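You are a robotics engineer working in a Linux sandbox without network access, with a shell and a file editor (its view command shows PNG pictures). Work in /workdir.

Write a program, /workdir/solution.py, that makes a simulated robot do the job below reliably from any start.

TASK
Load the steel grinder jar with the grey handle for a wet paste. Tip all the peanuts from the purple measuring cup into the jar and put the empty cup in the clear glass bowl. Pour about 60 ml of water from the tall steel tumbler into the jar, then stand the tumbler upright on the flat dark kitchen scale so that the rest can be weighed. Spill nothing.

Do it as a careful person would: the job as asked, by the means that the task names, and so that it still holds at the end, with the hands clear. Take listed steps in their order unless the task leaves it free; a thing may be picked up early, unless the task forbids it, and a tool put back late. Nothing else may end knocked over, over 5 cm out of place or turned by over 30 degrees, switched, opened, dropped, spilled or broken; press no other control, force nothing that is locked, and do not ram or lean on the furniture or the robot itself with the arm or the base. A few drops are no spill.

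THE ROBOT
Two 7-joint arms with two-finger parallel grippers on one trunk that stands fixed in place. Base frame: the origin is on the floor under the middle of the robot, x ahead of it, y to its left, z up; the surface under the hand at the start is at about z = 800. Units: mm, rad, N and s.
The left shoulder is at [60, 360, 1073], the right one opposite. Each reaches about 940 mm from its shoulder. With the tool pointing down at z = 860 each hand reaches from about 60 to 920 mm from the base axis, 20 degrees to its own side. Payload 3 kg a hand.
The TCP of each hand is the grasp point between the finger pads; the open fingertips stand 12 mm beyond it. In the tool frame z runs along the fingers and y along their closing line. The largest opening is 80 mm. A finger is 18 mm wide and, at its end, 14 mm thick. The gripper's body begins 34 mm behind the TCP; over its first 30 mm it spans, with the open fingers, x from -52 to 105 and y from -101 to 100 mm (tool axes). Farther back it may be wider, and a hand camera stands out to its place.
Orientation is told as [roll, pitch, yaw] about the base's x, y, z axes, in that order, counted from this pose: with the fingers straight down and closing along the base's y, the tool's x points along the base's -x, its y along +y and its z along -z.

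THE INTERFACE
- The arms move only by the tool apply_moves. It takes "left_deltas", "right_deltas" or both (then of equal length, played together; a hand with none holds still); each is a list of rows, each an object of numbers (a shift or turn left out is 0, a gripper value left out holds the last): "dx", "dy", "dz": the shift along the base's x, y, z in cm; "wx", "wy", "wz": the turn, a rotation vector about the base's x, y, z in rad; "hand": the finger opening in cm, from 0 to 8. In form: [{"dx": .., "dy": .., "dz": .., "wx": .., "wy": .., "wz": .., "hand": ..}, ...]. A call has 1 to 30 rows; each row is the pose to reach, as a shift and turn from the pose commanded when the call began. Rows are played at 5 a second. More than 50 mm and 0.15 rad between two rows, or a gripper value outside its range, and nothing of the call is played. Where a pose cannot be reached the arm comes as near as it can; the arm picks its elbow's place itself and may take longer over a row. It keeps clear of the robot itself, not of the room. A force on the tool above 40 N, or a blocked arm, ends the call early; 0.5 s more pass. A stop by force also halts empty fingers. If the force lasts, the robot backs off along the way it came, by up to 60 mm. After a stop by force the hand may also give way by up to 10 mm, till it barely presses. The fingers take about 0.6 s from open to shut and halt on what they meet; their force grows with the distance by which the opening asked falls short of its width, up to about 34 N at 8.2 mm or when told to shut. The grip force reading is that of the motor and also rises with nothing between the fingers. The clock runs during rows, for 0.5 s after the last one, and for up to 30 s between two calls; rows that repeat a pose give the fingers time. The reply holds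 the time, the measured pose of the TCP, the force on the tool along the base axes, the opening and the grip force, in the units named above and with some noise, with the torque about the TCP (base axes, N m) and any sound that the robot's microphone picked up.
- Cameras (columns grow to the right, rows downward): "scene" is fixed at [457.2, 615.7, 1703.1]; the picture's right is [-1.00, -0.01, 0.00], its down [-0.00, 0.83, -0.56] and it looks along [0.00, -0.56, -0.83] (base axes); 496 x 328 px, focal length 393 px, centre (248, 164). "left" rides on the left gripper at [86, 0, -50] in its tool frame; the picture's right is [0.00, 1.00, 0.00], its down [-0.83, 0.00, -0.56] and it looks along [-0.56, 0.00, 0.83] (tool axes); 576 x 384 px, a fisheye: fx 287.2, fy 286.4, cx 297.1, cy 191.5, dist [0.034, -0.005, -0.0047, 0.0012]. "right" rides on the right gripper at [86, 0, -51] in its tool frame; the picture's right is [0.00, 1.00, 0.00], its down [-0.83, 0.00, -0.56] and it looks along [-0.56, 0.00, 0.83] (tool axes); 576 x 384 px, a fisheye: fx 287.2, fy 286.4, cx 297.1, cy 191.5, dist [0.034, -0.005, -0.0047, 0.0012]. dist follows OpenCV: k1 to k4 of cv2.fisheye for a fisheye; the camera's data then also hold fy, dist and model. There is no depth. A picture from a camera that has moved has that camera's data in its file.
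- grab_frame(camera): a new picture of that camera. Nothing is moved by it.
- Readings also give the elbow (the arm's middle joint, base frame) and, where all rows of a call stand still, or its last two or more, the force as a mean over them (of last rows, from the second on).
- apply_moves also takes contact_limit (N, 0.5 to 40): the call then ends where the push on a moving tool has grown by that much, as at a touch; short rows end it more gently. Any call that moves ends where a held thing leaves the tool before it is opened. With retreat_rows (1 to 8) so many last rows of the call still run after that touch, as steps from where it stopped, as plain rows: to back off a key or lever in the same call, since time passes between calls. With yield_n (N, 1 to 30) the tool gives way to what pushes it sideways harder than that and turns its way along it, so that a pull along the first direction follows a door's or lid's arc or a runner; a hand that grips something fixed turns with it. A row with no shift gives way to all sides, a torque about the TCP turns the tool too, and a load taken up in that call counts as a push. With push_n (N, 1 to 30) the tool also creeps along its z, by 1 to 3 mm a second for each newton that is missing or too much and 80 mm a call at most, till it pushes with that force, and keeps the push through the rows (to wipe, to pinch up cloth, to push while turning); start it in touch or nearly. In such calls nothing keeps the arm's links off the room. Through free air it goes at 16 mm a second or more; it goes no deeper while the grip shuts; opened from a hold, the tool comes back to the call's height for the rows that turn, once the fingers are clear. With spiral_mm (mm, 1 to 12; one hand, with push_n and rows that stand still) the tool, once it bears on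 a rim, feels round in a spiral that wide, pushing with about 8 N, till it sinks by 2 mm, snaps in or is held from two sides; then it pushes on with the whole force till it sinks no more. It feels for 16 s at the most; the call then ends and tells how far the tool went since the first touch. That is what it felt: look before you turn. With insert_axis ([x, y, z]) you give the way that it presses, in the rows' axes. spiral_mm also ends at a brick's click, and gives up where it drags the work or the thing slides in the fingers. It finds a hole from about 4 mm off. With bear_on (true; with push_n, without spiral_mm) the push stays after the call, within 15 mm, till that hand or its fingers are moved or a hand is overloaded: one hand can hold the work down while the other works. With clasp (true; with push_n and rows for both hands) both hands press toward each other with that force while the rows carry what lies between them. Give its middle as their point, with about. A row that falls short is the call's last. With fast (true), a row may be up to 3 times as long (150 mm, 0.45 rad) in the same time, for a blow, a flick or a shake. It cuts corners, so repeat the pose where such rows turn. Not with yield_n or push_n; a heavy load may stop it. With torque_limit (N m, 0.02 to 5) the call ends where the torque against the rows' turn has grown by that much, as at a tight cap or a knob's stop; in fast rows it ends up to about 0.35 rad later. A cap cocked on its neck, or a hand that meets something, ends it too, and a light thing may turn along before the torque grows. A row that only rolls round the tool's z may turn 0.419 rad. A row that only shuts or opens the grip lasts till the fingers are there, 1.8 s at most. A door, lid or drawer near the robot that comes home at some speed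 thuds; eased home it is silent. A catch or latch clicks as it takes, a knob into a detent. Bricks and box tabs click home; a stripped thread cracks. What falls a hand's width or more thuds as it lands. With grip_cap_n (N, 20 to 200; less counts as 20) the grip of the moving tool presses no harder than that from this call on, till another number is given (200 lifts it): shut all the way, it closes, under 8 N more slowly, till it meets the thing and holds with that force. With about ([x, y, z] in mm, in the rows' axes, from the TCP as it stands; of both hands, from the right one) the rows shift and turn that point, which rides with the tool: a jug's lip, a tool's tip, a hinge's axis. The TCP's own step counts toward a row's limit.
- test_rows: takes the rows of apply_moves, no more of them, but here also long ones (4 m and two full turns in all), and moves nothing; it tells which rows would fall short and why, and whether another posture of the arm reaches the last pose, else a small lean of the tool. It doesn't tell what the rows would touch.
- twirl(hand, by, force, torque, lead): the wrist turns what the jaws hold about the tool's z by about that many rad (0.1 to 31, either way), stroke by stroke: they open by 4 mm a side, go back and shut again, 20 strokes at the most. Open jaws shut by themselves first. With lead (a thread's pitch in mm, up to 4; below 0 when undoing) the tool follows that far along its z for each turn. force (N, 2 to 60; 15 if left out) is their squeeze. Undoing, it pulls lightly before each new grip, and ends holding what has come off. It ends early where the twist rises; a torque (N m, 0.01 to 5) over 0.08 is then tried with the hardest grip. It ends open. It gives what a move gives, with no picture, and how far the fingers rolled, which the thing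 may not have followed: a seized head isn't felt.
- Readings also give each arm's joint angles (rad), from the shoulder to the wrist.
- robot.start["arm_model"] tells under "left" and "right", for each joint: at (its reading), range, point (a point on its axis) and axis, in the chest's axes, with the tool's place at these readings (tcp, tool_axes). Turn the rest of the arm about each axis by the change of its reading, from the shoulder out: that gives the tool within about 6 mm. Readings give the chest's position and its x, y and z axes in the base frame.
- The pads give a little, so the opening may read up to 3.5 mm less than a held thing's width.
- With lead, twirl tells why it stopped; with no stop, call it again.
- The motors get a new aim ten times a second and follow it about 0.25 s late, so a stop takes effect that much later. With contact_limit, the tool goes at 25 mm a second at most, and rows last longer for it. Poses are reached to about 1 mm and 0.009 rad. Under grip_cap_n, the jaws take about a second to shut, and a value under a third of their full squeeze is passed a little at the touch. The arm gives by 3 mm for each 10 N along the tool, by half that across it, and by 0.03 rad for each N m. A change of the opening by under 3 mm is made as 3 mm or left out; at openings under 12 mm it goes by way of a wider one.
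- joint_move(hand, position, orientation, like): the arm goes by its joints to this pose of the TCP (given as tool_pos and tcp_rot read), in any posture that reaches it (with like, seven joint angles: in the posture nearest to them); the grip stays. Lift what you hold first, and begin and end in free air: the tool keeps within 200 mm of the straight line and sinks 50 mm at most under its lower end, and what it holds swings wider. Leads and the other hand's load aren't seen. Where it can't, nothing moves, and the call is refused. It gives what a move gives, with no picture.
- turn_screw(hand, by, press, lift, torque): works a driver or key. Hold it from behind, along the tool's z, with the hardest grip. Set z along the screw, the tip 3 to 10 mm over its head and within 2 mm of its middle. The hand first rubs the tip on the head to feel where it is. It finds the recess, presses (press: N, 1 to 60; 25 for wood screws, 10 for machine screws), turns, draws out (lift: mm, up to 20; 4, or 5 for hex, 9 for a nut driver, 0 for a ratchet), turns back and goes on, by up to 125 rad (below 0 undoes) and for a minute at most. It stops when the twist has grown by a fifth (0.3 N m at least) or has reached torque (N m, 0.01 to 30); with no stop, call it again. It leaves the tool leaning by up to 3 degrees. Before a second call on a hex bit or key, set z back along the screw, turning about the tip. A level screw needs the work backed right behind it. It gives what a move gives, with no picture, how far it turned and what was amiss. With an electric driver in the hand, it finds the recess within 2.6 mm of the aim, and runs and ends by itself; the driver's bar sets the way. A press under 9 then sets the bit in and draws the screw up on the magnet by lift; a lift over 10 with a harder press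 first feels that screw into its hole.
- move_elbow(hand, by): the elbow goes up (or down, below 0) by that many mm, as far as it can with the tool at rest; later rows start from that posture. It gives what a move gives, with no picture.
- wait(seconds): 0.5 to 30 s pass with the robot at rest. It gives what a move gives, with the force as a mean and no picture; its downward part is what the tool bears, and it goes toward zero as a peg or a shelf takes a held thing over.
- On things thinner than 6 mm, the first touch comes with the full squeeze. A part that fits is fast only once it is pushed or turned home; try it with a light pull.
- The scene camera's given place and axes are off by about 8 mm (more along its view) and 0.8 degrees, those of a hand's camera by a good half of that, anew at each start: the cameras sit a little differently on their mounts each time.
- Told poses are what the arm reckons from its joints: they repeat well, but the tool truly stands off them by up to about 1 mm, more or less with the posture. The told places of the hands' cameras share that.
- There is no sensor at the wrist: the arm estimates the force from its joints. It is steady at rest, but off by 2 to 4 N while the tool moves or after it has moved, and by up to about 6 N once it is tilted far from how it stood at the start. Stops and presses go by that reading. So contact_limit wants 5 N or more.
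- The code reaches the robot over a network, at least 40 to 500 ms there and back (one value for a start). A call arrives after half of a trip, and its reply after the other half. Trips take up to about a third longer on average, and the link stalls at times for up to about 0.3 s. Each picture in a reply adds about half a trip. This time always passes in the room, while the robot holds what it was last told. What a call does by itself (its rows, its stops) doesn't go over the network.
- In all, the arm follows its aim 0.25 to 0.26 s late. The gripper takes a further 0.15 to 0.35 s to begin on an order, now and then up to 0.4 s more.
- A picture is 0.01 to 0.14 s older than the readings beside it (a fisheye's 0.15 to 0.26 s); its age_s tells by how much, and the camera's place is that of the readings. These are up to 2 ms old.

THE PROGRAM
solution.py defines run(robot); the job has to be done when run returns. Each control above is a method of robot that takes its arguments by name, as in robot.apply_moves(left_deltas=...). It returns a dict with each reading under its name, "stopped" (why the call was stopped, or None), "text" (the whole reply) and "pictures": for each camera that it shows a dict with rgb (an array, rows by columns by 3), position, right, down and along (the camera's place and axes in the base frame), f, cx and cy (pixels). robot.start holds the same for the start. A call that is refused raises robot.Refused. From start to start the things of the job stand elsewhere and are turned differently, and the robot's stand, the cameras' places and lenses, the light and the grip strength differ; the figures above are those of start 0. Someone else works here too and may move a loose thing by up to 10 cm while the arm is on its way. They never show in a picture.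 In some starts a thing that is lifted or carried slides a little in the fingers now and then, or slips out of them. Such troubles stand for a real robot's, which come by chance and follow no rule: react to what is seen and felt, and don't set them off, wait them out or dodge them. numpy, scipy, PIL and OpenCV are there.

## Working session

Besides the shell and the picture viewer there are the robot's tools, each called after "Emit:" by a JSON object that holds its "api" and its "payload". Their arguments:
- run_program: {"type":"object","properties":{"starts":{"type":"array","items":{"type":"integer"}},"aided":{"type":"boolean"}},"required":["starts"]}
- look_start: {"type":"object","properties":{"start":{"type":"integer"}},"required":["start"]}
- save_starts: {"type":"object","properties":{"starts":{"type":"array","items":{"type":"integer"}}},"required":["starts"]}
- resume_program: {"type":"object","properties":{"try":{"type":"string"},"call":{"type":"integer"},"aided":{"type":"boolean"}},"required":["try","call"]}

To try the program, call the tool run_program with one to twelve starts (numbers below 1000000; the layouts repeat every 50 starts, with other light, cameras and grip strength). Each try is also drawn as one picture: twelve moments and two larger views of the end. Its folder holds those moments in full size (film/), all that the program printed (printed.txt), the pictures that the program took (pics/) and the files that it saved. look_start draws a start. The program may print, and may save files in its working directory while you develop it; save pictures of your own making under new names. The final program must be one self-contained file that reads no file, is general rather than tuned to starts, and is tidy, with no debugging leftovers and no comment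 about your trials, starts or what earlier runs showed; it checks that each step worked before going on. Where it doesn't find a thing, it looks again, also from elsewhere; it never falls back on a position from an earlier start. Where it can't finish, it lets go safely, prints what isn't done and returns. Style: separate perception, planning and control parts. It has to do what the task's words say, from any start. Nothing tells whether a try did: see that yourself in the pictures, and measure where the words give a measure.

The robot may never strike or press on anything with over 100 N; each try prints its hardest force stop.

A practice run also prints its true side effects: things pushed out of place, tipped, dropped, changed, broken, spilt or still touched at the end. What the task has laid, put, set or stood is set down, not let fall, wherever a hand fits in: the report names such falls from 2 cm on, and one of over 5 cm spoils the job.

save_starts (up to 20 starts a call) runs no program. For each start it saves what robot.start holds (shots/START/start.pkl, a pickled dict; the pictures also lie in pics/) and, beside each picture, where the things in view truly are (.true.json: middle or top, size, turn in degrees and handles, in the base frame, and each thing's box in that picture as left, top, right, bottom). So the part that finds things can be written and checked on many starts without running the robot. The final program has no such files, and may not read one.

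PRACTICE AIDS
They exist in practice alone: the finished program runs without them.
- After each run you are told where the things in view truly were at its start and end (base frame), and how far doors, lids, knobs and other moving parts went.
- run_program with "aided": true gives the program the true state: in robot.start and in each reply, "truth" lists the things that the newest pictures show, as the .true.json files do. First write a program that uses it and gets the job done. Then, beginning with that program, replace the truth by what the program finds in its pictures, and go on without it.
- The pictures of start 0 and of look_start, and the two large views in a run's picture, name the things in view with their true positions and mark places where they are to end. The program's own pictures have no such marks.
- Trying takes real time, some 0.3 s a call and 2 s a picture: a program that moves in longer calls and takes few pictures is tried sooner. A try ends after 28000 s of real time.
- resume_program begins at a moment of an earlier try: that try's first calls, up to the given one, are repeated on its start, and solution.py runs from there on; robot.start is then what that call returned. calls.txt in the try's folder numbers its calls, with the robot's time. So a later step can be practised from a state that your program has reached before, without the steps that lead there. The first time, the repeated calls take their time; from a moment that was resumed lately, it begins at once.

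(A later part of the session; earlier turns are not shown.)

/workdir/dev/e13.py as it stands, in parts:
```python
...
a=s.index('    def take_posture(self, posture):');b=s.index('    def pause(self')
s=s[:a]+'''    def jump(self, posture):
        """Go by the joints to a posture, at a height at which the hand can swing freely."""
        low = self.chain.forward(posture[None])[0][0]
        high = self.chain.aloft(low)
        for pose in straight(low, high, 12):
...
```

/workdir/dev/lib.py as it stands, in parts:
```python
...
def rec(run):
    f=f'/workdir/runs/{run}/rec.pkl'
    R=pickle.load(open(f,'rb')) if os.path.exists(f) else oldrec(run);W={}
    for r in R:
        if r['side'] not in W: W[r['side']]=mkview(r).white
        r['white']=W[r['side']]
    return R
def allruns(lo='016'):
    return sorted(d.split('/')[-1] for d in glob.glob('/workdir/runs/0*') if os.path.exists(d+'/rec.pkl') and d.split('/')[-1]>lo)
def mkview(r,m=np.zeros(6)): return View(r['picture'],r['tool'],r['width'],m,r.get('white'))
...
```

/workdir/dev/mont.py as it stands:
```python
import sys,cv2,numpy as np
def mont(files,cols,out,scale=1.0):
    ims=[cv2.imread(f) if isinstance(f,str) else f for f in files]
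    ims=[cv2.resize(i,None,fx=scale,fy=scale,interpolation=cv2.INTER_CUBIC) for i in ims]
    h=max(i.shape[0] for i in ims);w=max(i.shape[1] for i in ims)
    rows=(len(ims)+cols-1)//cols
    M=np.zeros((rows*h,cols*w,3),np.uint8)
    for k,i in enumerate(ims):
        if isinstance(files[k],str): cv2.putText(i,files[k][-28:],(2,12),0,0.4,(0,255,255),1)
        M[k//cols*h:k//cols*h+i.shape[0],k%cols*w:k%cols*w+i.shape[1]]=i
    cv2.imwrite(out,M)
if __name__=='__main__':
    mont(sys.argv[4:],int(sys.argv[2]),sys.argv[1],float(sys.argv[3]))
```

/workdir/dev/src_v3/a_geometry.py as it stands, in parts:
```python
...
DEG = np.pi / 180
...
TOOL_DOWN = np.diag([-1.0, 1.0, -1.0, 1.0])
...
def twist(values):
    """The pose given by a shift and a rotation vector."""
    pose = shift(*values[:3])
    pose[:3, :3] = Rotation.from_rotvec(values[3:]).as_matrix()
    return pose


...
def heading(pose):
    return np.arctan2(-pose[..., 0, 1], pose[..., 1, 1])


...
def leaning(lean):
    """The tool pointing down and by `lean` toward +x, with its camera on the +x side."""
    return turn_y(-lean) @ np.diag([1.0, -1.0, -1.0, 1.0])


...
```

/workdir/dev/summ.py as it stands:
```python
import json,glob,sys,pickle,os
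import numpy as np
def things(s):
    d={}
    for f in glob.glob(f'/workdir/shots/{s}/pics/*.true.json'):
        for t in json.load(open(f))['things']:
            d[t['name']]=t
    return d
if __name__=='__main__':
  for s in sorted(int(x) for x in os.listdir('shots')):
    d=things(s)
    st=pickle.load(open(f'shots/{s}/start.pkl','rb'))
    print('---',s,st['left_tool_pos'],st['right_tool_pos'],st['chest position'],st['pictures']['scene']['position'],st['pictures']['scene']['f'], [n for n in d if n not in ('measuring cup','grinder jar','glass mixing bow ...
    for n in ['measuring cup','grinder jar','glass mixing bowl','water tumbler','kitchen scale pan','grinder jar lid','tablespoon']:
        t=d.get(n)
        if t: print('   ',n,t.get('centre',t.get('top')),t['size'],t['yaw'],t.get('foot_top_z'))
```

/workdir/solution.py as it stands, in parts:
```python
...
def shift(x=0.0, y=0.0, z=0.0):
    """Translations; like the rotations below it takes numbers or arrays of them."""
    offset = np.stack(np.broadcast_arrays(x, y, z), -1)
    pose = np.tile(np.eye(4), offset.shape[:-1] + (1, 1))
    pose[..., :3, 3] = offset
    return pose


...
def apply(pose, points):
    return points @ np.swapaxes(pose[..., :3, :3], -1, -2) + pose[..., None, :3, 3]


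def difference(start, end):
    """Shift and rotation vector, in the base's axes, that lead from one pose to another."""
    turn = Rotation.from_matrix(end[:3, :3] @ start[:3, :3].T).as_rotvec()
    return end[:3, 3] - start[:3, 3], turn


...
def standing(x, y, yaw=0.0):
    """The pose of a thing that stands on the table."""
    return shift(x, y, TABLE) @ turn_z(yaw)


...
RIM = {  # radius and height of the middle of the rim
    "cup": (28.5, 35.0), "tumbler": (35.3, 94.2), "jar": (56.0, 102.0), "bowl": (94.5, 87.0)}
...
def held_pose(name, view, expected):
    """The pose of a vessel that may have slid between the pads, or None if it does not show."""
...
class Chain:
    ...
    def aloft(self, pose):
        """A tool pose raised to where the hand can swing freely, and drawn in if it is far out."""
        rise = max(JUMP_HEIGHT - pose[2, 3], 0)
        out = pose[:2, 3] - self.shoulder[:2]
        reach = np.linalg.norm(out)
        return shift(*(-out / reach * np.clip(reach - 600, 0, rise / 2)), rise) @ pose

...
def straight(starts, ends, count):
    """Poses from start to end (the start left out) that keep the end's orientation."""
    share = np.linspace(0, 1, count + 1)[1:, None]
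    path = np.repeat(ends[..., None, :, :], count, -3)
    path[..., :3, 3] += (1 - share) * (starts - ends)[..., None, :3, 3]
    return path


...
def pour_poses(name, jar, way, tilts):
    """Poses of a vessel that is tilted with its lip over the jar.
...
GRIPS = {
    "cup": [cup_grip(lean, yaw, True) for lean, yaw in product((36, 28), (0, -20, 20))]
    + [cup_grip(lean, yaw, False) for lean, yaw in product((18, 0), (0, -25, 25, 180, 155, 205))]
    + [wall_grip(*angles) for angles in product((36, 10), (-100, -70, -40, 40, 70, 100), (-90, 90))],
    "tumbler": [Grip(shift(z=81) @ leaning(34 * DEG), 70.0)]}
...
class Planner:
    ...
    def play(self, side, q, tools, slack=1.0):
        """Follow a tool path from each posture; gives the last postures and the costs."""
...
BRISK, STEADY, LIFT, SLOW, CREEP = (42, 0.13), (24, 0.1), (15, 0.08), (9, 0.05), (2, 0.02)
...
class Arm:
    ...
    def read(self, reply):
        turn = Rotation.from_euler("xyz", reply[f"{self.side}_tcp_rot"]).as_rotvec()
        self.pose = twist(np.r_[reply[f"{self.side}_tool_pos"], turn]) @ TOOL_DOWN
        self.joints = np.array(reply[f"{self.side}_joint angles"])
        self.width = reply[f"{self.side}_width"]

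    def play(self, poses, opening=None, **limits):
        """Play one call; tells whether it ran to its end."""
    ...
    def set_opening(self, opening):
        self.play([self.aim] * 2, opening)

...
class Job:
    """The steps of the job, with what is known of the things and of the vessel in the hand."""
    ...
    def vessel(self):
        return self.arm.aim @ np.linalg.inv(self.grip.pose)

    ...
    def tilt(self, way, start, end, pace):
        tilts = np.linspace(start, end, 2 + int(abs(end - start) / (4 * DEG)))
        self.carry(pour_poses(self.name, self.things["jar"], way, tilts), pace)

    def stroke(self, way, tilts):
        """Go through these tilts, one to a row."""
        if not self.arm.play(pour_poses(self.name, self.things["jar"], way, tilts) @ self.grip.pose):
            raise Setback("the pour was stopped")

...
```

View /tmp/m1.png

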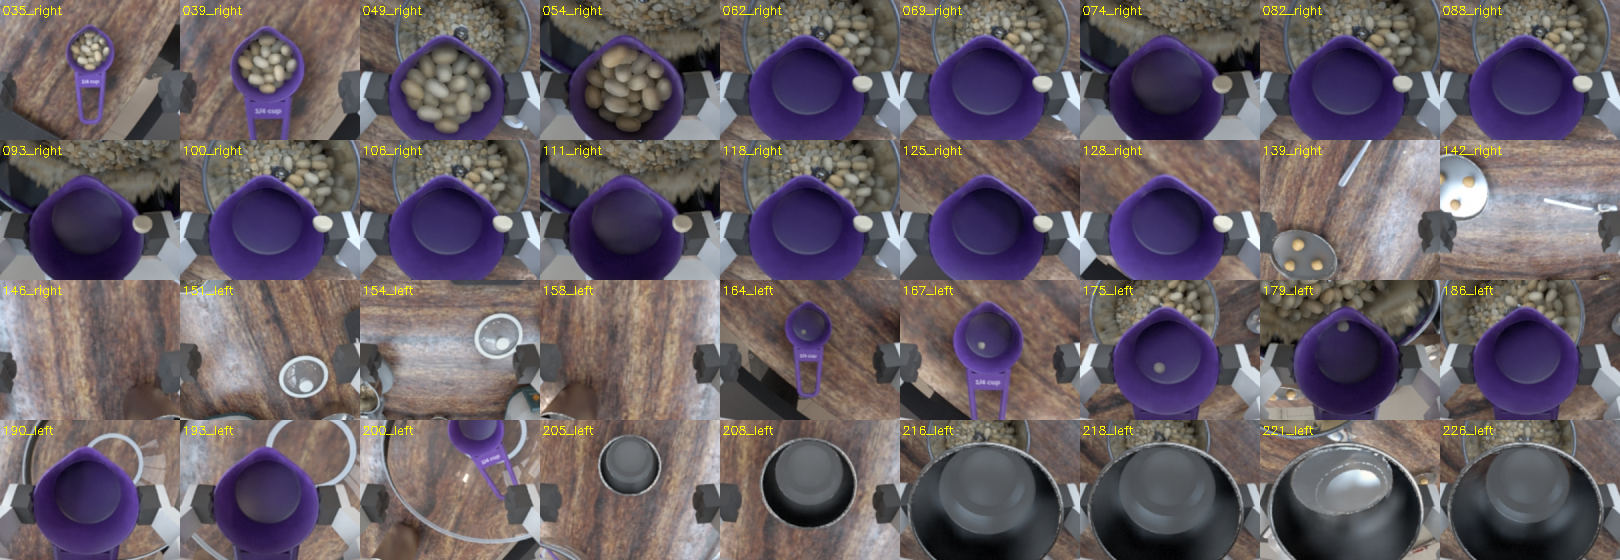

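```bash
cd /workdir; cmp solution.py dev/solution_clean_v3.py; ls runs | tail -3; cat runs/030_start209/printed.txt; grep -E "held_pose|pick_up|travel|tilt<" runs/030_start209/log.txt | cut -c1-150 | head -30; echo; grep -E "held_pose|pick_up|travel|tilt<" runs/027_start209/log.txt | cut -c1-110 | head -30; diff <(sed -n '/^def cup_grip/,/^def wall_grip/p;/def pour_peanuts/,/def water_left/p' runs/030_start209/solution.py) <(sed -n '/^def cup_grip/,/^def wall_grip/p;/def pour_peanuts/,/def water_left/p' solution.py)
```

```text
046_start27
046_start28
046_start29
Trying anew: the cup has slid.
Trying anew: the left arm was stopped.
The cup has slipped out of the fingers.
Stopping: cup only.
Not done: pouring the water into the jar; standing the tumbler on the scale.
 108.6   jump<take_posture<pick_up<pick_up l [645.7, -167.3, 1109.8] w 79.9 F [2.4, 1.2, 0.0] q [0.49 0.59 0.22 1.29 0.43 0.94 2.03] 
 114.0   jump<take_posture<pick_up<pick_up l [491.4, -56.8, 1109.7] w 79.9 F [0.2, -0.6, 0.0] q [ 1.01  0.16 -0.07  1.82 -0.64  1.29 -1.25] 
 115.9   take_posture<pick_up<pick_up l [495.6, -60.4, 973.4] w 79.9 F [0.6, 0.9, 0.1] q [ 1.03  0.33 -0.11  1.94 -0.69  1.06 -1.09] 
 117.4 PIC 6 ['take_stock', 'pick_up', 'pick_up'] ([470.0, -84.0, 817.0], -139.0, 0)
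 120.0   pick_up<pick_up l [495.7, -61.4, 891.2] w 79.9 F [0.1, -0.5, 1.8] q [ 1.01  0.47 -0.11  1.95 -0.74  0.93 -0.99] 
 121.4 PIC 7 ['aim_anew', 'pick_up', 'pick_up'] ([470.0, -84.0, 817.0], -139.0, 0)
 123.5   pick_up<pick_up l [497.0, -61.3, 875.5] w 79.9 F [1.1, -0.6, 1.7] q [ 1.01  0.5  -0.12  1.94 -0.76  0.91 -0.97] 
 126.5   feel<pick_up<pick_up l [497.6, -61.9, 833.7] w 79.9 F [1.9, 0.3, 0.7] q [ 1.01  0.58 -0.12  1.93 -0.79  0.85 -0.92] 
 128.7   set_opening<pick_up<pick_up l [497.5, -61.8, 833.7] w 56.4 F [2.1, 0.2, 0.7] q [ 1.01  0.58 -0.12  1.93 -0.79  0.85 -0.92] 
 131.9   pick_up<pick_up l [497.3, -61.4, 973.8] w 56.4 F [1.5, 0.8, -0.2] q [ 0.99  0.33 -0.07  1.93 -0.71  1.05 -1.09] 
 148.1   travel l [783.0, 92.6, 973.6] w 56.4 F [0.6, 1.5, -0.6] q [ 0.24  0.59  0.11  1.71 -0.57  0.26 -2.49] 
 149.6 held_pose ['cup'] <788.9 91.3 929.8 yaw -9.9 tilt -9.8> ((0.59, 0.76)) rel <6.1 -0.1 -10.8 yaw -0.4 tilt -9.7>
 168.3   travel l [783.1, 99.1, 983.9] w 56.4 F [2.1, -0.2, -0.6] q [-0.04  0.62  0.45  1.63 -0.33  0.5  -3.03] 
 169.7 held_pose ['cup'] <783.8 97.3 940.5 yaw -25.4 tilt -4.4> ((0.62, 0.88)) rel <2.5 0.1 0.4 yaw -0.8 tilt -4.3>
 174.6   tilt<pour_peanuts l [801.4, 88.8, 960.6] w 56.4 F [2.0, 0.8, 0.1] q [ 0.13  0.79  0.29  1.28 -0.11  0.88 -2.2 ] 
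 178.8   tilt<pour_peanuts l [809.4, 99.3, 929.2] w 56.4 F [1.9, -1.9, 0.8] q [ 0.15  0.79  0.19  1.38  0.26  0.68 -1.35] 
 180.3 held_pose ['cup'] <817.9 68.8 898.0 yaw 96.6 tilt 43.6> ((0.63, 0.71)) rel <4.4 2.1 0.1 yaw 0.6 tilt -6.2>
 184.0   tilt<pour_peanuts l [802.2, 125.8, 943.0] w 55.8 F [1.6, 0.3, -0.3] q [-0.62  1.29  1.06  1.47  1.14  0.83 -2.4 ] 
 190.7   tilt<pour_peanuts l [809.9, 95.3, 942.3] w 55.8 F [2.3, 0.9, 0.3] q [ 0.07  0.81  0.3   1.33  0.19  0.76 -1.75] 
 195.3   tilt<pour_peanuts l [783.5, 97.7, 962.3] w 31.7 F [1.0, 1.7, 0.1] q [-0.02  0.68  0.44  1.54 -0.28  0.63 -3.07] stopped in row 20 (left hand)
 313.5   jump<take_posture<pick_up<pick_up l [519.4, 131.0, 1110.4] w 79.9 F [0.0, 0.4, -1.3] q [ 0.3   0.11  0.36  1.83 -0.46  1.64 -0.75] 
 315.4   jump<take_posture<pick_up<pick_up l [623.7, 264.5, 1110.0] w 79.9 F [0.2, 0.5, 0.3] q [ 0.12 -0.04  0.2   2.1  -0.72  1.   -1.49] 
 317.4   take_posture<pick_up<pick_up l [622.6, 264.1, 972.7] w 79.9 F [2.6, -0.3, 2.0] q [ 0.11  0.15  0.18  2.21 -0.93  0.8  -1.22] 
 318.9 PIC 22 ['take_stock', 'pick_up', 'pick_up'] ([605.0, 237.0, 817.0], -125.0, 0)
 321.4   pick_up<pick_up l [623.8, 265.4, 891.1] w 79.9 F [-0.7, -0.6, 2.7] q [ 0.13  0.32  0.14  2.2  -1.1   0.72 -1.03] 
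 322.9 PIC 23 ['aim_anew', 'pick_up', 'pick_up'] ([605.0, 237.0, 817.0], -125.0, 0)
 324.9   pick_up<pick_up l [625.6, 266.1, 875.1] w 79.9 F [-0.4, -1.0, 1.7] q [ 0.13  0.36  0.13  2.18 -1.12  0.71 -1.  ] 
 327.9   feel<pick_up<pick_up l [625.0, 266.3, 833.4] w 79.9 F [0.1, -0.1, 1.1] q [ 0.15  0.45  0.1   2.15 -1.2   0.68 -0.9 ] 
 330.4   set_opening<pick_up<pick_up l [625.6, 265.6, 833.3] w 56.4 F [-0.2, -0.2, 0.8] q [ 0.15  0.46  0.11  2.15 -1.2   0.68 -0.9 ] 
 333.6   pick_up<pick_up l [625.0, 266.5, 972.6] w 56.4 F [1.0, 0.2, 0.4] q [ 0.11  0.16  0.17  2.2  -0.93  0.81 -1.22] 

 107.3   take_posture<pick_up l [645.9, -166.8, 1110.7] w 79.9 F [1.2, 0.6, 0.9] q [0.47 0.59 0.25 1.29 0.4  0
 112.7   take_posture<pick_up l [492.5, -56.4, 1109.7] w 79.9 F [0.4, -0.3, 0.4] q [ 1.03  0.17 -0.09  1.81 -0
 114.8   take_posture<pick_up l [496.2, -60.6, 973.3] w 79.9 F [0.5, 0.0, 2.0] q [ 1.    0.33 -0.09  1.93 -0.7
 116.3 PIC 6 ['take_stock', 'pick_up'] ([470.0, -84.0, 817.0], -139.0, 0)
 118.8   pick_up l [495.4, -61.1, 891.0] w 79.9 F [1.4, 0.1, 2.0] q [ 1.03  0.47 -0.13  1.95 -0.74  0.93 -0.98
 120.2 PIC 7 ['aim_anew', 'pick_up'] ([470.0, -84.0, 817.0], -139.0, 0)
 122.2   pick_up l [496.8, -61.0, 875.3] w 79.9 F [1.4, -0.2, 1.8] q [ 1.02  0.5  -0.13  1.95 -0.76  0.9  -0.9
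 125.2   feel<pick_up l [497.0, -61.9, 833.3] w 79.9 F [1.0, -0.2, 1.6] q [ 1.02  0.58 -0.13  1.93 -0.78  0.84
 127.3   set_opening<pick_up l [496.5, -61.5, 833.4] w 56.4 F [1.0, 0.3, 1.5] q [ 1.02  0.58 -0.13  1.93 -0.78
 130.5   pick_up l [496.9, -61.1, 972.6] w 56.4 F [0.8, -1.3, -0.1] q [ 1.    0.33 -0.09  1.94 -0.71  1.05 -1.
 144.1   travel l [782.4, 92.3, 973.8] w 56.4 F [0.8, 0.8, 0.6] q [ 0.24  0.58  0.1   1.71 -0.56  0.26 -2.5 ] 
 145.6 held_pose ['cup'] <782.5 91.6 938.7 yaw -12.6 tilt -2.0> ((0.52, 0.84)) rel <0.1 -0.5 -1.8 yaw -2.9 til
 150.5   tilt<pour_peanuts l [803.2, 81.5, 951.8] w 56.4 F [1.8, 0.2, -0.2] q [ 0.34  0.76  0.05  1.34 -0.22  
 154.6   tilt<pour_peanuts l [814.3, 91.6, 923.1] w 56.4 F [0.6, -0.2, -1.5] q [ 0.36  0.83 -0.04  1.28  0.14 
 156.1 held_pose ['cup'] <826.4 69.8 898.6 yaw 108.7 tilt 46.5> ((0.54, 0.88)) rel <2.6 1.1 -1.8 yaw -2.8 tilt
 160.6   tilt<pour_peanuts l [809.1, 101.1, 914.3] w 56.4 F [0.6, -0.5, -0.3] q [-0.06  0.81  0.46  1.54  0.76
 164.5   tilt<pour_peanuts l [799.7, 117.6, 929.4] w 56.4 F [-0.3, 0.1, -1.4] q [-0.65  1.29  1.2   1.6   1.28
 171.2   tilt<pour_peanuts l [812.2, 87.7, 937.0] w 56.1 F [0.7, -0.1, -0.6] q [ 0.34  0.81  0.    1.29  0.05 
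 176.0   tilt<pour_peanuts l [781.7, 91.3, 953.5] w 54.5 F [0.8, -0.1, -0.2] q [ 0.23  0.62  0.12  1.7  -0.49 
 177.5 held_pose ['cup'] <784.4 94.1 918.1 yaw -21.3 tilt -8.4> ((0.55, 0.81)) rel <1.2 3.2 -0.3 yaw -11.6 til
 186.4   travel l [396.9, -396.9, 975.2] w 54.5 F [2.2, 1.2, 0.4] q [ 0.83  0.83  0.44  1.33 -0.57  0.55 -2.45
 187.9 held_pose ['cup'] <393.5 -397.5 939.0 yaw -61.8 tilt 4.9> ((0.54, 0.75)) rel <-1.2 -1.3 -0.7 yaw 0.2 ti
 192.5 held_pose ['cup'] <395.9 -402.4 860.6 yaw -61.7 tilt 18.0> ((0.55, 0.78)) rel <0.6 -0.8 -1.1 yaw 0.3 ti
 209.7   take_posture<pick_up l [371.9, -334.3, 1109.1] w 69.6 F [2.4, 0.8, -0.1] q [ 0.71  0.6   0.6   1.29 -
 212.8   take_posture<pick_up l [576.2, -8.6, 1110.4] w 69.6 F [-0.9, -1.0, 0.0] q [ 0.84  0.43 -0.07  1.39 -0
 214.6   take_posture<pick_up l [611.1, -35.3, 1020.1] w 79.5 F [0.3, -0.3, 1.2] q [ 0.81  0.64 -0.07  1.29 -0
 216.0 PIC 14 ['take_stock', 'pick_up'] ([611.0, -35.0, 848.0], -38.0, 0)
 218.5   pick_up l [610.9, -35.5, 938.9] w 79.5 F [1.2, -1.3, 2.7] q [ 0.8   0.71 -0.06  1.37 -0.49  1.38 -0.9
 220.0 PIC 15 ['aim_anew', 'pick_up'] ([611.0, -35.0, 848.0], -38.0, 0)
 222.0   pick_up l [610.6, -35.3, 922.8] w 79.5 F [1.8, -0.8, 2.9] q [ 0.8   0.73 -0.06  1.38 -0.49  1.36 -0.8
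12,13c12,13
<         self.tilt(way, safe, full, (30, 0.145))
<         self.carry(pour_poses("cup", self.things["jar"], way, full - np.tile([7, 0], 2) * DEG), BRISK)
---
>         self.tilt(way, safe, full, SLOW)
>         self.stroke(way, full - ROCKING)
17,18c17,20
<         if peanuts_show(view, self.vessel):
<             raise Setback("there are still peanuts in the cup")
---
>         self.tips += 1
>         self.peanuts_left = peanuts_show(view, self.vessel)
>         if self.peanuts_left and self.tips < MOST_TIPS:
>             raise Setback("not all of the peanuts have come out")
```

```bash
cd /workdir && cat > dev/y_stuck.py <<'E'



def run(robot):
    np.set_printoptions(precision=2,suppress=True,linewidth=200)
    job=Job(robot);a=job.arm
    print(a.pose[:3],a.joints,job.arms['right'].joints,a.chain.low,a.chain.high)
    goal=a.chain.aloft(a.aim);print(goal[:3,3])
    def rows(poses): return [dict(zip(("dx","dy","dz","wx","wy","wz"),np.r_[difference(a.aim,p)[0]/10,difference(a.aim,p)[1]].tolist())) for p in poses]
    print(robot.test_rows(left_deltas=rows(straight(a.aim,goal,5)))['text'][:900])
    r=robot.apply_moves(left_deltas=rows(straight(a.aim,goal,6)));print(r['text'][:700])
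    raise SystemExit(1)
E
cat dev/solution_clean_v3.py dev/y_stuck.py > solution.py
```

```text
(no output)
```

Emit:
{"api": "resume_program", "payload": {"try": "046_start22", "call": 100}}

```text
start 22: the program crashed; ended at 273 s after 2 calls; force stops 0; side effects: none; picture: runs/047_start22/film.png
truly, at the start (base frame, mm): measuring cup middle [481.0, -66.0, 817.0], turned 146.0 degrees; grinder jar middle [722.0, 33.0, 856.0], turned 19.0 degrees; glass mixing bowl middle [294.0, -256.0, 844.0], turned 180.0 degrees; water tumbler middle [290.0, -19.0, 848.0], turned 14.0 degrees; kitchen scale pan top [378.0, 300.0, 818.0], turned -90.0 degrees; lid latch middle [653.0, 10.0, 904.0], slid to 0.0 (shut 0.0, open 9.0); grinder jar lid middle [595.0, 335.0, 823.0], turned -90.0 degrees; jar spindle middle [744.0, 40.0, 831.0], turned to -0.0 degrees (shut 0.0, open 360.0); pulse button middle [740.0, 431.0, 874.0], slid to -0.0 (shut 0.0, open 4.0); kitchen scale middle [360.0, 300.0, 809.0], turned -90.0 degrees; drive coupler middle [840.0, 470.0, 954.0], turned to -0.0 degrees (shut 0.0, open 360.0)
truly, at the end (base frame, mm): measuring cup middle [287.0, -238.0, 826.0], turned 76.0 degrees; grinder jar middle [722.0, 33.0, 856.0], turned 19.0 degrees; glass mixing bowl middle [294.0, -256.0, 844.0], turned 179.0 degrees; water tumbler middle [290.0, -19.0, 848.0], turned 14.0 degrees; kitchen scale pan top [378.0, 300.0, 818.0], turned -90.0 degrees; dough ball middle [555.0, -460.0, 816.0]; tablespoon middle [621.0, -195.0, 809.0], turned -101.0 degrees; coconut slice middle [629.0, -139.0, 811.0], turned -102.0 degrees; coconut slice middle [624.0, -128.0, 806.0], turned -101.0 degrees; dough ball middle [549.0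, -536.0, 816.0]; coconut slice middle [640.0, -139.0, 808.0], turned -101.0 degrees; small steel plate middle [575.0, -500.0, 809.0], turned -90.0 degrees
truly, parts that move: lid latch slides from 0 (shut) to 9 (open) mm: 0 at the start, 0 to 0 on the way, 0 at the end; jar spindle turns from 0 (shut) to 360 (open) degrees: -0 at the start, -0 to -0 on the way, 0 at the end; pulse button slides from 0 (shut) to 4 (open) mm: -0 at the start, -0 to -0 on the way, -0 at the end; drive coupler turns from 0 (shut) to 360 (open) degrees: -0 at the start, -0 to -0 on the way, -0 at the end; speed dial turns from 0 (shut) to 135 (open) degrees: 0 at the start, 0 to 0 on the way, 0 at the end; kitchen scale tare button slides from 0 (shut) to 2 (open) mm: -0 at the start, -0 to -0 on the way, -0 at the end
[[   0.29   -0.95   -0.11  274.4 ]
 [  -0.94   -0.25   -0.24 -276.6 ]
 [   0.2     0.18   -0.96  950.7 ]] [ 0.46  0.59  0.83  1.86 -0.36  0.7  -3.01] [-0.93 -0.58 -0.03  2.25 -0.02  1.48 -0.01] [-2.86 -1.73 -2.86  0.1  -2.86 -0.58 -3.65] [2.86 1.73 2.86 3.04 2.86 3.12 2.08]
[ 251.51 -208.68 1110.  ]
left hand would fall short: row 2, 3, 4, 5 (row 2: the arm would meet the other arm; short by 31.0 mm and 0.0 rad; another posture of the arm reaches the last pose)
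time_s: 273.4
left_tool_pos: [268.8, -261.5, 987.0]
left_tcp_rot: [0.18, 0.201, 1.869]
left_contact_force: [-1.0, -0.7, -0.8]
left_moment: [0.02, 0.04, 0.08]
left_width: 69.7
left_gripper_force: 0.0
left_joint angles: [0.379, 0.499, 0.913, 1.913, -0.291, 0.735, -3.04]
left_elbow: [217.8, 227.0, 1326.1]
left hand out of reach, approached as far as the arm can: row 2 (row 2: the arm would meet the other arm; short by 18.0 mm and 0.0 rad)
right_tool_pos: [270.5, -670.1, 1220.0]
right_tcp_rot: [0.0, 0.003, -0.946]
right_contact_force: [0.9, 0.1, -0.1]
right_moment: [0.13, 0.18, -0.01]
right_width: 80.0
right_gripper_force: 0.1
right_joint angles: [-0.934, -0.576, -0.031, 2.246, -0.017, 1.475, -0
```

```bash
cd /workdir; cp dev/solution_clean_v3.py solution.py; cd dev; cat > t66.py <<'E'
from lib import *
import re
rows={'cup':[],'tumbler':[]}
for d in allruns('020'):
    for i,r in enumerate(rec(d)):
        if r.get('grip') is not None and r['width']>45 and r['tag'] in('take_stock','check_before_flow','pour_peanuts','set_down'):
            n=r['name'];v=mkview(r,r['mount']);p=held_pose(n,v,r['tool']@np.linalg.inv(r['grip']))
            if p is None: continue
            t=(np.linalg.inv(p)@r['tool'])[:3,3]-[0,0,33 if n=='cup' else 81]
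            c=apply(np.linalg.inv(r['tool'])@p,np.array([[0,0,RIM[n][1]]]))[0]
            rows[n].append((round(float(np.linalg.norm(t)),1),d,i,r['tag'],t.round(1),c.round(1),r['width']))
for n,R in rows.items():
    R.sort(key=lambda x:-x[0]);print(n,len(R),np.percentile([x[0] for x in R],[50,90,97]),np.percentile([x[5] for x in R],[2,50,98],axis=0).T.tolist())
    for x in R[:9]: print('  ',*x)
E
python3 t66.py; grep -B1 "left the tool" ../runs/0[23]*/log.txt | cut -c9-110 | grep -v '^$'; sed -n 28,75p ../runs/046_start24/calls.txt | tr '\n' ';'
```

```text
cup 619 [1.7  3.1  3.95] [[-2.0, 0.6, 3.8], [-0.3, 0.7, 2.663999999999999], [-4.4, -1.9, 0.8]]
   11.4 030_start209 8 take_stock [ 1.3  1.5 11.2] [-5.3  1.2  7.7] 56.4
   11.3 030_start209 10 check_before_flow [ 1.5  0.6 11.2] [-4.6  0.1  8.1] 56.4
   11.1 030_start209 9 take_stock [ 2.1  1.6 10.8] [-5.3  1.2  7.4] 56.4
   4.9 025_start1 11 take_stock [4.6 1.5 0.8] [-3.3  1.3 -3.6] 56.2
   4.8 021_start69 13 set_down [-4.7  0.2 -1. ] [5.2 2.  0.5] 54.9
   4.7 025_start1 12 set_down [4.4 1.4 0.9] [-3.2  1.2 -3.3] 56.2
   4.7 036_start252 19 take_stock [-3.   1.3 -3.4] [ 4.9  0.5 -3.9] 55.1
   4.7 036_start252 20 set_down [-2.9  1.2 -3.5] [ 4.8  0.5 -4.1] 55.1
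   4.6 025_start1 10 pour_peanuts [4.6 0.4 0.5] [-3.   0.1 -3.8] 56.2
tumbler 165 [1.8  3.06 4.12] [[6.7, 8.7, 11.072], [-0.2, 1.1, 2.316], [-12.7, -11.1, -9.2]]
   5.5 025_start166 20 take_stock [-5.1  1.7  0.7] [11.3  1.7 -7.4] 69.4
   5.4 025_start166 21 set_down [-5.   1.8  0.8] [11.2  1.7 -7.4] 69.4
   5.3 028_start258 22 check_before_flow [-4.9  1.8 -1.3] [12.2  1.8 -9.2] 68.9
   4.6 028_start258 20 take_stock [-4.1  2.1 -0.6] [11.1  2.1 -9.2] 68.9
   4.3 028_start258 25 set_down [-3.9  1.8 -0.5] [10.9  1.8 -9.1] 68.9
   4.1 028_start258 24 take_stock [-3.8  1.5 -0.5] [10.8  1.4 -9.2] 68.9
   3.9 028_start252 23 take_stock [-3.6  1.2 -0.8] [10.7  1.2 -9.7] 69.0
   3.7 028_start252 24 set_down [-3.3  1.1 -1.2] [ 10.7   1.2 -10.2] 69.0
   3.6 027_start205 24 set_down [-1.6 -0.1 -3.2] [ 10.8   0.  -12.5] 68.6
020_start17/log.txt-  94.6   set_opening<pick_up<pick_up l [470.8, 30.2, 833.2] w 56.8 F [0.7, 0.3, -1
020_start17/log.txt:  96.6   pick_up<pick_up l [469.9, 30.2, 916.9] w 36.4 F [0.4, 2.5, -3.0] q [ 0.72
022_start51/log.txt- 125.0   set_opening<pick_up l [390.7, 44.3, 833.1] w 56.6 F [0.3, -1.1, -1.4] q [
022_start51/log.txt: 127.8   pick_up l [390.4, 44.2, 959.8] w 0.0 F [2.6, -0.8, -0.6] q [ 0.87  0.07  
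025_start157/log.txt- 123.5 route ['right'] Route 1.4 [ 255.    0. -100.    0.] [ 0.6   0.33 -0.12  2.
025_start157/log.txt: 136.6   travel r [587.0, -44.2, 973.7] w 46.5 F [-1.5, 2.9, -2.7] q [ 0.7   0.22
025_start51/log.txt- 258.4   set_opening<pick_up l [545.6, 98.3, 881.2] w 69.2 F [-1.2, -0.2, -0.2] q 
025_start51/log.txt: 260.7   pick_up l [545.2, 98.2, 991.8] w 59.4 F [0.4, -1.2, -0.7] q [ 0.69  0.3  
026_start6/log.txt-  89.3   set_opening<pick_up<pick_up r [401.2, -95.7, 838.4] w 4.2 F [0.4, 1.3, 2.9
026_start6/log.txt:  90.9   pick_up<pick_up r [400.7, -95.8, 898.6] w 0.0 F [-1.1, 1.1, 0.2] q [ 0.8  
027_start200/log.txt- 198.9   set_opening<pick_up l [551.6, -82.3, 881.1] w 71.3 F [-2.4, 0.5, 1.4] q 
027_start200/log.txt: 200.5   pick_up l [551.0, -82.7, 941.9] w 14.7 F [-2.1, 2.1, -0.2] q [ 0.91  0.5
027_start202/log.txt- 302.7   set_opening<pick_up l [293.6, 85.3, 881.6] w 70.2 F [0.7, -1.5, -0.5] q 
027_start202/log.txt: 304.9   pick_up l [294.0, 85.2, 966.7] w 0.0 F [0.5, -2.6, -2.9] q [ 0.98 -0.1  
027_start205/log.txt- 210.7 route ['left'] Route 1.6 [75. 20.  0.  0.] [ 0.32  0.81  0.08  1.07 -0.69 
027_start205/log.txt: 216.1   travel l [532.4, 109.0, 1021.1] w 19.7 F [1.6, -0.3, 0.2] q [ 0.52  0.23
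027_start208/log.txt- 218.7   set_opening<pick_up l [466.2, -35.6, 880.5] w 70.4 F [1.1, 1.6, -0.2] q 
027_start208/log.txt: 220.3   pick_up l [466.6, -35.5, 943.5] w 50.4 F [4.3, 1.5, 0.5] q [ 0.86  0.52 
027_start209/log.txt- 227.2   set_opening<pick_up l [610.6, -35.7, 880.2] w 70.3 F [-0.1, 0.7, 1.4] q 
027_start209/log.txt: 229.1   pick_up l [610.1, -36.4, 955.9] w 0.0 F [-0.7, -1.1, 1.2] q [ 0.83  0.69
027_start209/log.txt- 263.4   set_opening<pick_up l [628.0, -20.6, 881.8] w 69.3 F [0.1, -0.9, 1.5] q 
027_start209/log.txt: 265.3   pick_up l [627.8, -21.0, 946.2] w 20.1 F [1.6, -0.6, 2.8] q [ 0.78  0.72
030_start201/log.txt- 121.0   set_opening<pick_up<pick_up r [390.1, 45.0, 833.7] w 56.0 F [0.1, -0.8, 
030_start201/log.txt: 123.2   pick_up<pick_up r [389.5, 45.0, 935.7] w 45.8 F [-1.7, -1.9, 0.5] q [0.7
030_start209/log.txt- 190.7   tilt<pour_peanuts l [809.9, 95.3, 942.3] w 55.8 F [2.3, 0.9, 0.3] q [ 0.
030_start209/log.txt: 195.3   tilt<pour_peanuts l [783.5, 97.7, 962.3] w 31.7 F [1.0, 1.7, 0.1] q [-0.
28 87.4 s apply_moves;29 88.9 s wait;30 89.3 s grab_frame;31 91.2 s apply_moves;32 94.3 s apply_moves;33 97.4 s apply_moves;34 100.7 s apply_moves;35 135.8 s apply_moves;36 137.3 s wait;37 137.7 s grab_frame;38 140.0 s apply_moves;39 141.6 s wait;40 142.0 s grab_frame;41 144.2 s apply_moves;42 147.0 s apply_moves;43 148.7 s apply_moves;44 151.5 s apply_moves;45 183.0 s apply_moves;46 185.3 s apply_moves;47 188.0 s joint_move;48 189.8 s apply_moves;49 193.9 s joint_move;50 196.0 s apply_moves;51 197.6 s wait;52 197.9 s grab_frame;53 200.3 s apply_moves;54 201.8 s wait;55 202.2 s grab_frame;56 204.0 s apply_moves;57 207.1 s apply_moves;58 209.3 s apply_moves;59 212.6 s apply_moves;60 227.3 s apply_moves;61 228.9 s wait;62 229.2 s grab_frame;63 233.4 s apply_moves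;64 234.9 s wait;65 235.4 s grab_frame;66 241.9 s apply_moves;67 248.2 s apply_moves;68 253.7 s apply_moves;69 255.3 s wait;70 255.7 s grab_frame;71 257.4 s apply_moves;72 262.1 s apply_moves;73 266.0 s apply_moves;74 267.8 s wait;75 272.6 s apply_moves;
```

```bash
cd /workdir && grep grab runs/046_start26/calls.txt | sed -n 7,20p | tr '\n' ';'; cd dev; cat > t67.py <<'E'
from lib import *
st=pickle.load(open('/workdir/shots/0/start.pkl','rb'))
def cp(p): return twist(np.r_[p['position'],Rotation.from_matrix(np.transpose([p[k] for k in('right','down','along')])).as_rotvec()])
c='right';tool0=twist(np.r_[st[c+'_tool_pos'],Rotation.from_euler('xyz',st[c+'_tcp_rot']).as_rotvec()])@TOOL_DOWN
for n in('039','049','054','062'):
    p=json.load(open(f'/workdir/runs/046_start26/pics/{n}_right.json'))
    if 'position' not in p: print(p);break
    T=cp(p)@np.linalg.inv(cp(st['pictures'][c]))@tool0
    print(n,T[:3,3],np.arccos(-T[2,2])/DEG,heading(T@leaning(0))/DEG)
E
python3 t67.py
```

```text
27 79.0 s grab_frame;30 82.5 s grab_frame;37 105.8 s grab_frame;41 115.6 s grab_frame;47 139.1 s grab_frame;52 151.6 s grab_frame;56 161.5 s grab_frame;62 185.1 s grab_frame;67 197.4 s grab_frame;71 207.4 s grab_frame;77 230.9 s grab_frame;82 243.1 s grab_frame;86 253.1 s grab_frame;92 276.7 s grab_frame;039 [349.58 127.07 891.09] 36.175078697865175 -59.23478781307065
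049 [737.32  52.56 973.29] 36.18409876810879 24.849178414691348
054 [772.02  61.02 921.35] 15.860693806710804 -100.62693175186557
062 [739.02  53.34 949.36] 34.66476088144109 19.47653935753283
```

```bash
cd /workdir && cat > dev/y_free.py <<'E'



def run(robot):
    job=Job(robot);a=job.arm=job.arms['right']
    job.grip=GRIPS['cup'][0];job.things={'jar':standing(764.5,50.0)};way=np.r_[255*DEG,0,-100*DEG,[2]*13]
    print(job.vessel[:3,3].round(),heading(job.vessel)/DEG,pour_poses('cup',job.things['jar'],way,np.zeros(1))[0][:3,3].round())
    ims=[]
    def snap(t):
        if t!='start': job.tilt(way,120*DEG,50*DEG,SLOW)
        robot.wait(seconds=0.6)
        im=np.ascontiguousarray(np.asarray(robot.grab_frame(camera='right')['pictures']['right']['rgb'])[184:384,160:430,::-1])
        cv2.putText(im,t,(2,12),0,.45,(0,255,255),1);ims.append(im)
        L=ims+[im*0]*(-len(ims)%5);cv2.imwrite('probe.png',np.vstack([np.hstack(L[i:i+5]) for i in range(0,len(L),5)]))
        if t!='start': job.tilt(way,50*DEG,120*DEG,SLOW)
    snap('start')
    job.tilt(way,0,50*DEG,LIFT);job.tilt(way,50*DEG,120*DEG,SLOW);snap('120')
    P=a.aim
    for amp in (8,20):
        a.play([shift(z=z)@P for z in [amp,0]*5+[0]]);snap('z%d'%amp)
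    a.play([shift(z=z)@P for z in [25,25,0,0]*3+[0]]);snap('z25 slow')
    side=P[:3,1]
    a.play([shift(*(side*z))@P for z in [7,-7]*5+[0,0]]);snap('side')
    job.stroke(way,120*DEG-np.tile([8,16,24,32,40,48,48,40,32,24,16,8,0,0],2)*DEG);snap('rock48')
    a.play([shift(z=z)@P for z in [45,0]*4+[0]]);snap('z45')
    a.set_opening(a.width-3.5);a.set_opening(0);snap('eased')
    raise SystemExit(1)
E
cat dev/solution_clean_v3.py dev/y_free.py > solution.py
```

```text
(no output)
```

Emit:
{"api": "resume_program", "payload": {"try": "046_start26", "call": 47}}

```text
start 26: the program crashed; ended at 295 s after 45 calls; force stops 0; side effects: measuring cup is still touched; picture: runs/048_start26/film.png
truly, at the start (base frame, mm): measuring cup middle [331.0, 157.0, 817.0], turned 121.0 degrees; grinder jar middle [787.0, 53.0, 856.0], turned -172.0 degrees; glass mixing bowl middle [375.0, -253.0, 844.0], turned 180.0 degrees; water tumbler middle [453.0, -2.0, 848.0], turned -140.0 degrees; kitchen scale pan top [428.0, 350.0, 818.0], turned -90.0 degrees; grinder jar lid middle [645.0, 385.0, 823.0], turned -90.0 degrees; pulse button middle [790.0, 481.0, 874.0], slid to -0.0 (shut 0.0, open 4.0)
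truly, at the end (base frame, mm): measuring cup middle [759.0, 30.0, 972.0], turned -106.0 degrees; grinder jar middle [787.0, 53.0, 856.0], turned -172.0 degrees; glass mixing bowl middle [375.0, -253.0, 844.0], turned 180.0 degrees; water tumbler middle [453.0, -2.0, 848.0], turned -140.0 degrees; kitchen scale pan top [428.0, 350.0, 818.0], turned -90.0 degrees; jar spindle middle [764.0, 50.0, 831.0], turned to -0.1 degrees (shut 0.0, open 360.0); lid latch middle [859.0, 62.0, 904.0], slid to 0.0 (shut 0.0, open 9.0); coconut slice middle [674.0, -78.0, 806.0], turned -101.0 degrees; coconut slice middle [690.0, -90.0, 808.0], turned -101.0 degrees; coconut slice middle [679.0, -89.0, 811.0], turned -102.0 degrees; salt bowl middle [928.0, 45.0, 811.0], turned -90.0 degrees; tablespoon middle [671.0, -145.0, 809.0], turned -101.0 degrees; chana dal bowl middle [950.0, -50.0, 813.0], turned -90.0 degrees; chilli powder bowl middle [945.0, 140.0, 811.0], turned -90.0 degrees; cumin bowl middle [925.0, 235.0, 811.0], turned -90.0 degrees; teaspoon middle [1025.0, 80.0, 807.0], turned -86.0 degrees
truly, parts that move: pulse button slides from 0 (shut) to 4 (open) mm: -0 at the start, -0 to -0 on the way, -0 at the end; lid latch slides from 0 (shut) to 9 (open) mm: 0 at the start, 0 to 0 on the way, 0 at the end; jar spindle turns from 0 (shut) to 360 (open) degrees: -0 at the start, -0.1 to -0 on the way, -0.1 at the end; kitchen scale tare button slides from 0 (shut) to 2 (open) mm: -0 at the start, -0 to -0 on the way, -0 at the end
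[738.  52. 917.] 19.416617057089624 [736.  52. 920.]
```

View /workdir/runs/048_start26/probe.png

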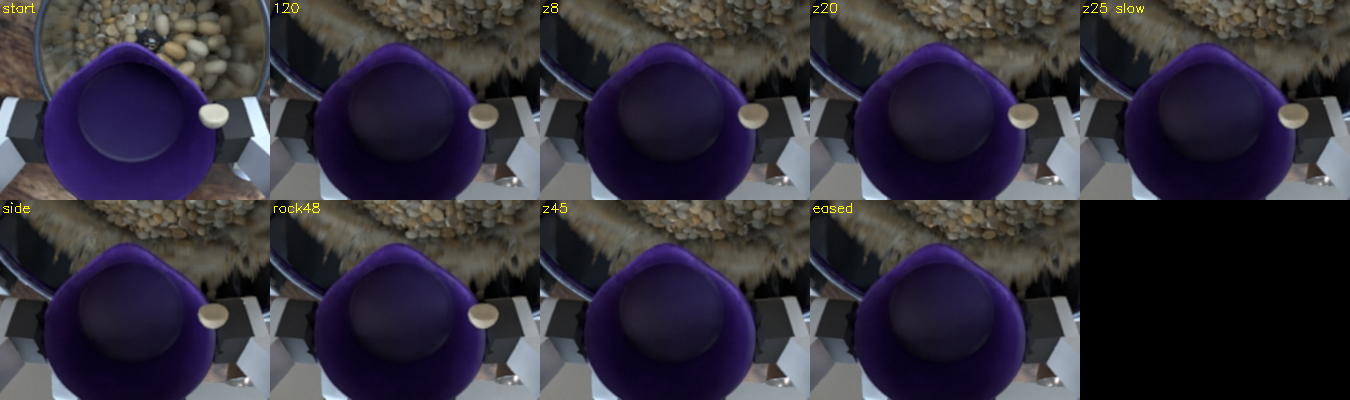

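```bash
cd /workdir && python3 - <<'E'
s=open('dev/y_free.py').read()
i=s.index("    job.tilt(way,0,50*DEG,LIFT)")
s=s[:i]+'''    job.tilt(way,0,50*DEG,LIFT);job.tilt(way,50*DEG,120*DEG,SLOW)
    P=a.aim
    for amp in (35,45,45,45):
        a.play([shift(z=z)@P for z in [amp,0]*4+[0]]);snap('z%d'%amp)
    raise SystemExit(1)
'''
open('dev/y_free3.py','w').write(s)
E
cat dev/solution_clean_v3.py dev/y_free3.py > solution.py
```

```text
(no output)
```

Emit:
{"api": "resume_program", "payload": {"try": "046_start26", "call": 47}}

```text
start 26: the program crashed; ended at 223 s after 25 calls; force stops 0; side effects: measuring cup is still touched; picture: runs/049_start26/film.png
truly, at the start (base frame, mm): measuring cup middle [331.0, 157.0, 817.0], turned 121.0 degrees; grinder jar middle [787.0, 53.0, 856.0], turned -172.0 degrees; glass mixing bowl middle [375.0, -253.0, 844.0], turned 180.0 degrees; water tumbler middle [453.0, -2.0, 848.0], turned -140.0 degrees; kitchen scale pan top [428.0, 350.0, 818.0], turned -90.0 degrees; grinder jar lid middle [645.0, 385.0, 823.0], turned -90.0 degrees; pulse button middle [790.0, 481.0, 874.0], slid to -0.0 (shut 0.0, open 4.0)
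truly, at the end (base frame, mm): measuring cup middle [759.0, 30.0, 972.0], turned -106.0 degrees; grinder jar middle [787.0, 53.0, 856.0], turned -172.0 degrees; glass mixing bowl middle [375.0, -253.0, 844.0], turned 180.0 degrees; water tumbler middle [453.0, -2.0, 848.0], turned -140.0 degrees; kitchen scale pan top [428.0, 350.0, 818.0], turned -90.0 degrees; lid latch middle [859.0, 62.0, 904.0], slid to 0.0 (shut 0.0, open 9.0); salt bowl middle [928.0, 45.0, 811.0], turned -90.0 degrees; tablespoon middle [671.0, -145.0, 809.0], turned -101.0 degrees; chana dal bowl middle [950.0, -50.0, 813.0], turned -90.0 degrees; chilli powder bowl middle [945.0, 140.0, 811.0], turned -90.0 degrees; cumin bowl middle [925.0, 235.0, 811.0], turned -90.0 degrees; teaspoon middle [1025.0, 80.0, 807.0], turned -86.0 degrees; rice flour bowl middle [970.0, -205.0, 817.0], turned -90.0 degrees; grinder jar lid middle [645.0, 385.0, 823.0], turned -90.0 degrees
truly, parts that move: pulse button slides from 0 (shut) to 4 (open) mm: -0 at the start, -0 to -0 on the way, -0 at the end; jar spindle turns from 0 (shut) to 360 (open) degrees: -0.1 at the start, -0.1 to -0.1 on the way, -0.1 at the end; lid latch slides from 0 (shut) to 9 (open) mm: 0 at the start, 0 to 0 on the way, 0 at the end
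[738.  52. 917.] 19.38398200905914 [736.  52. 920.]
```

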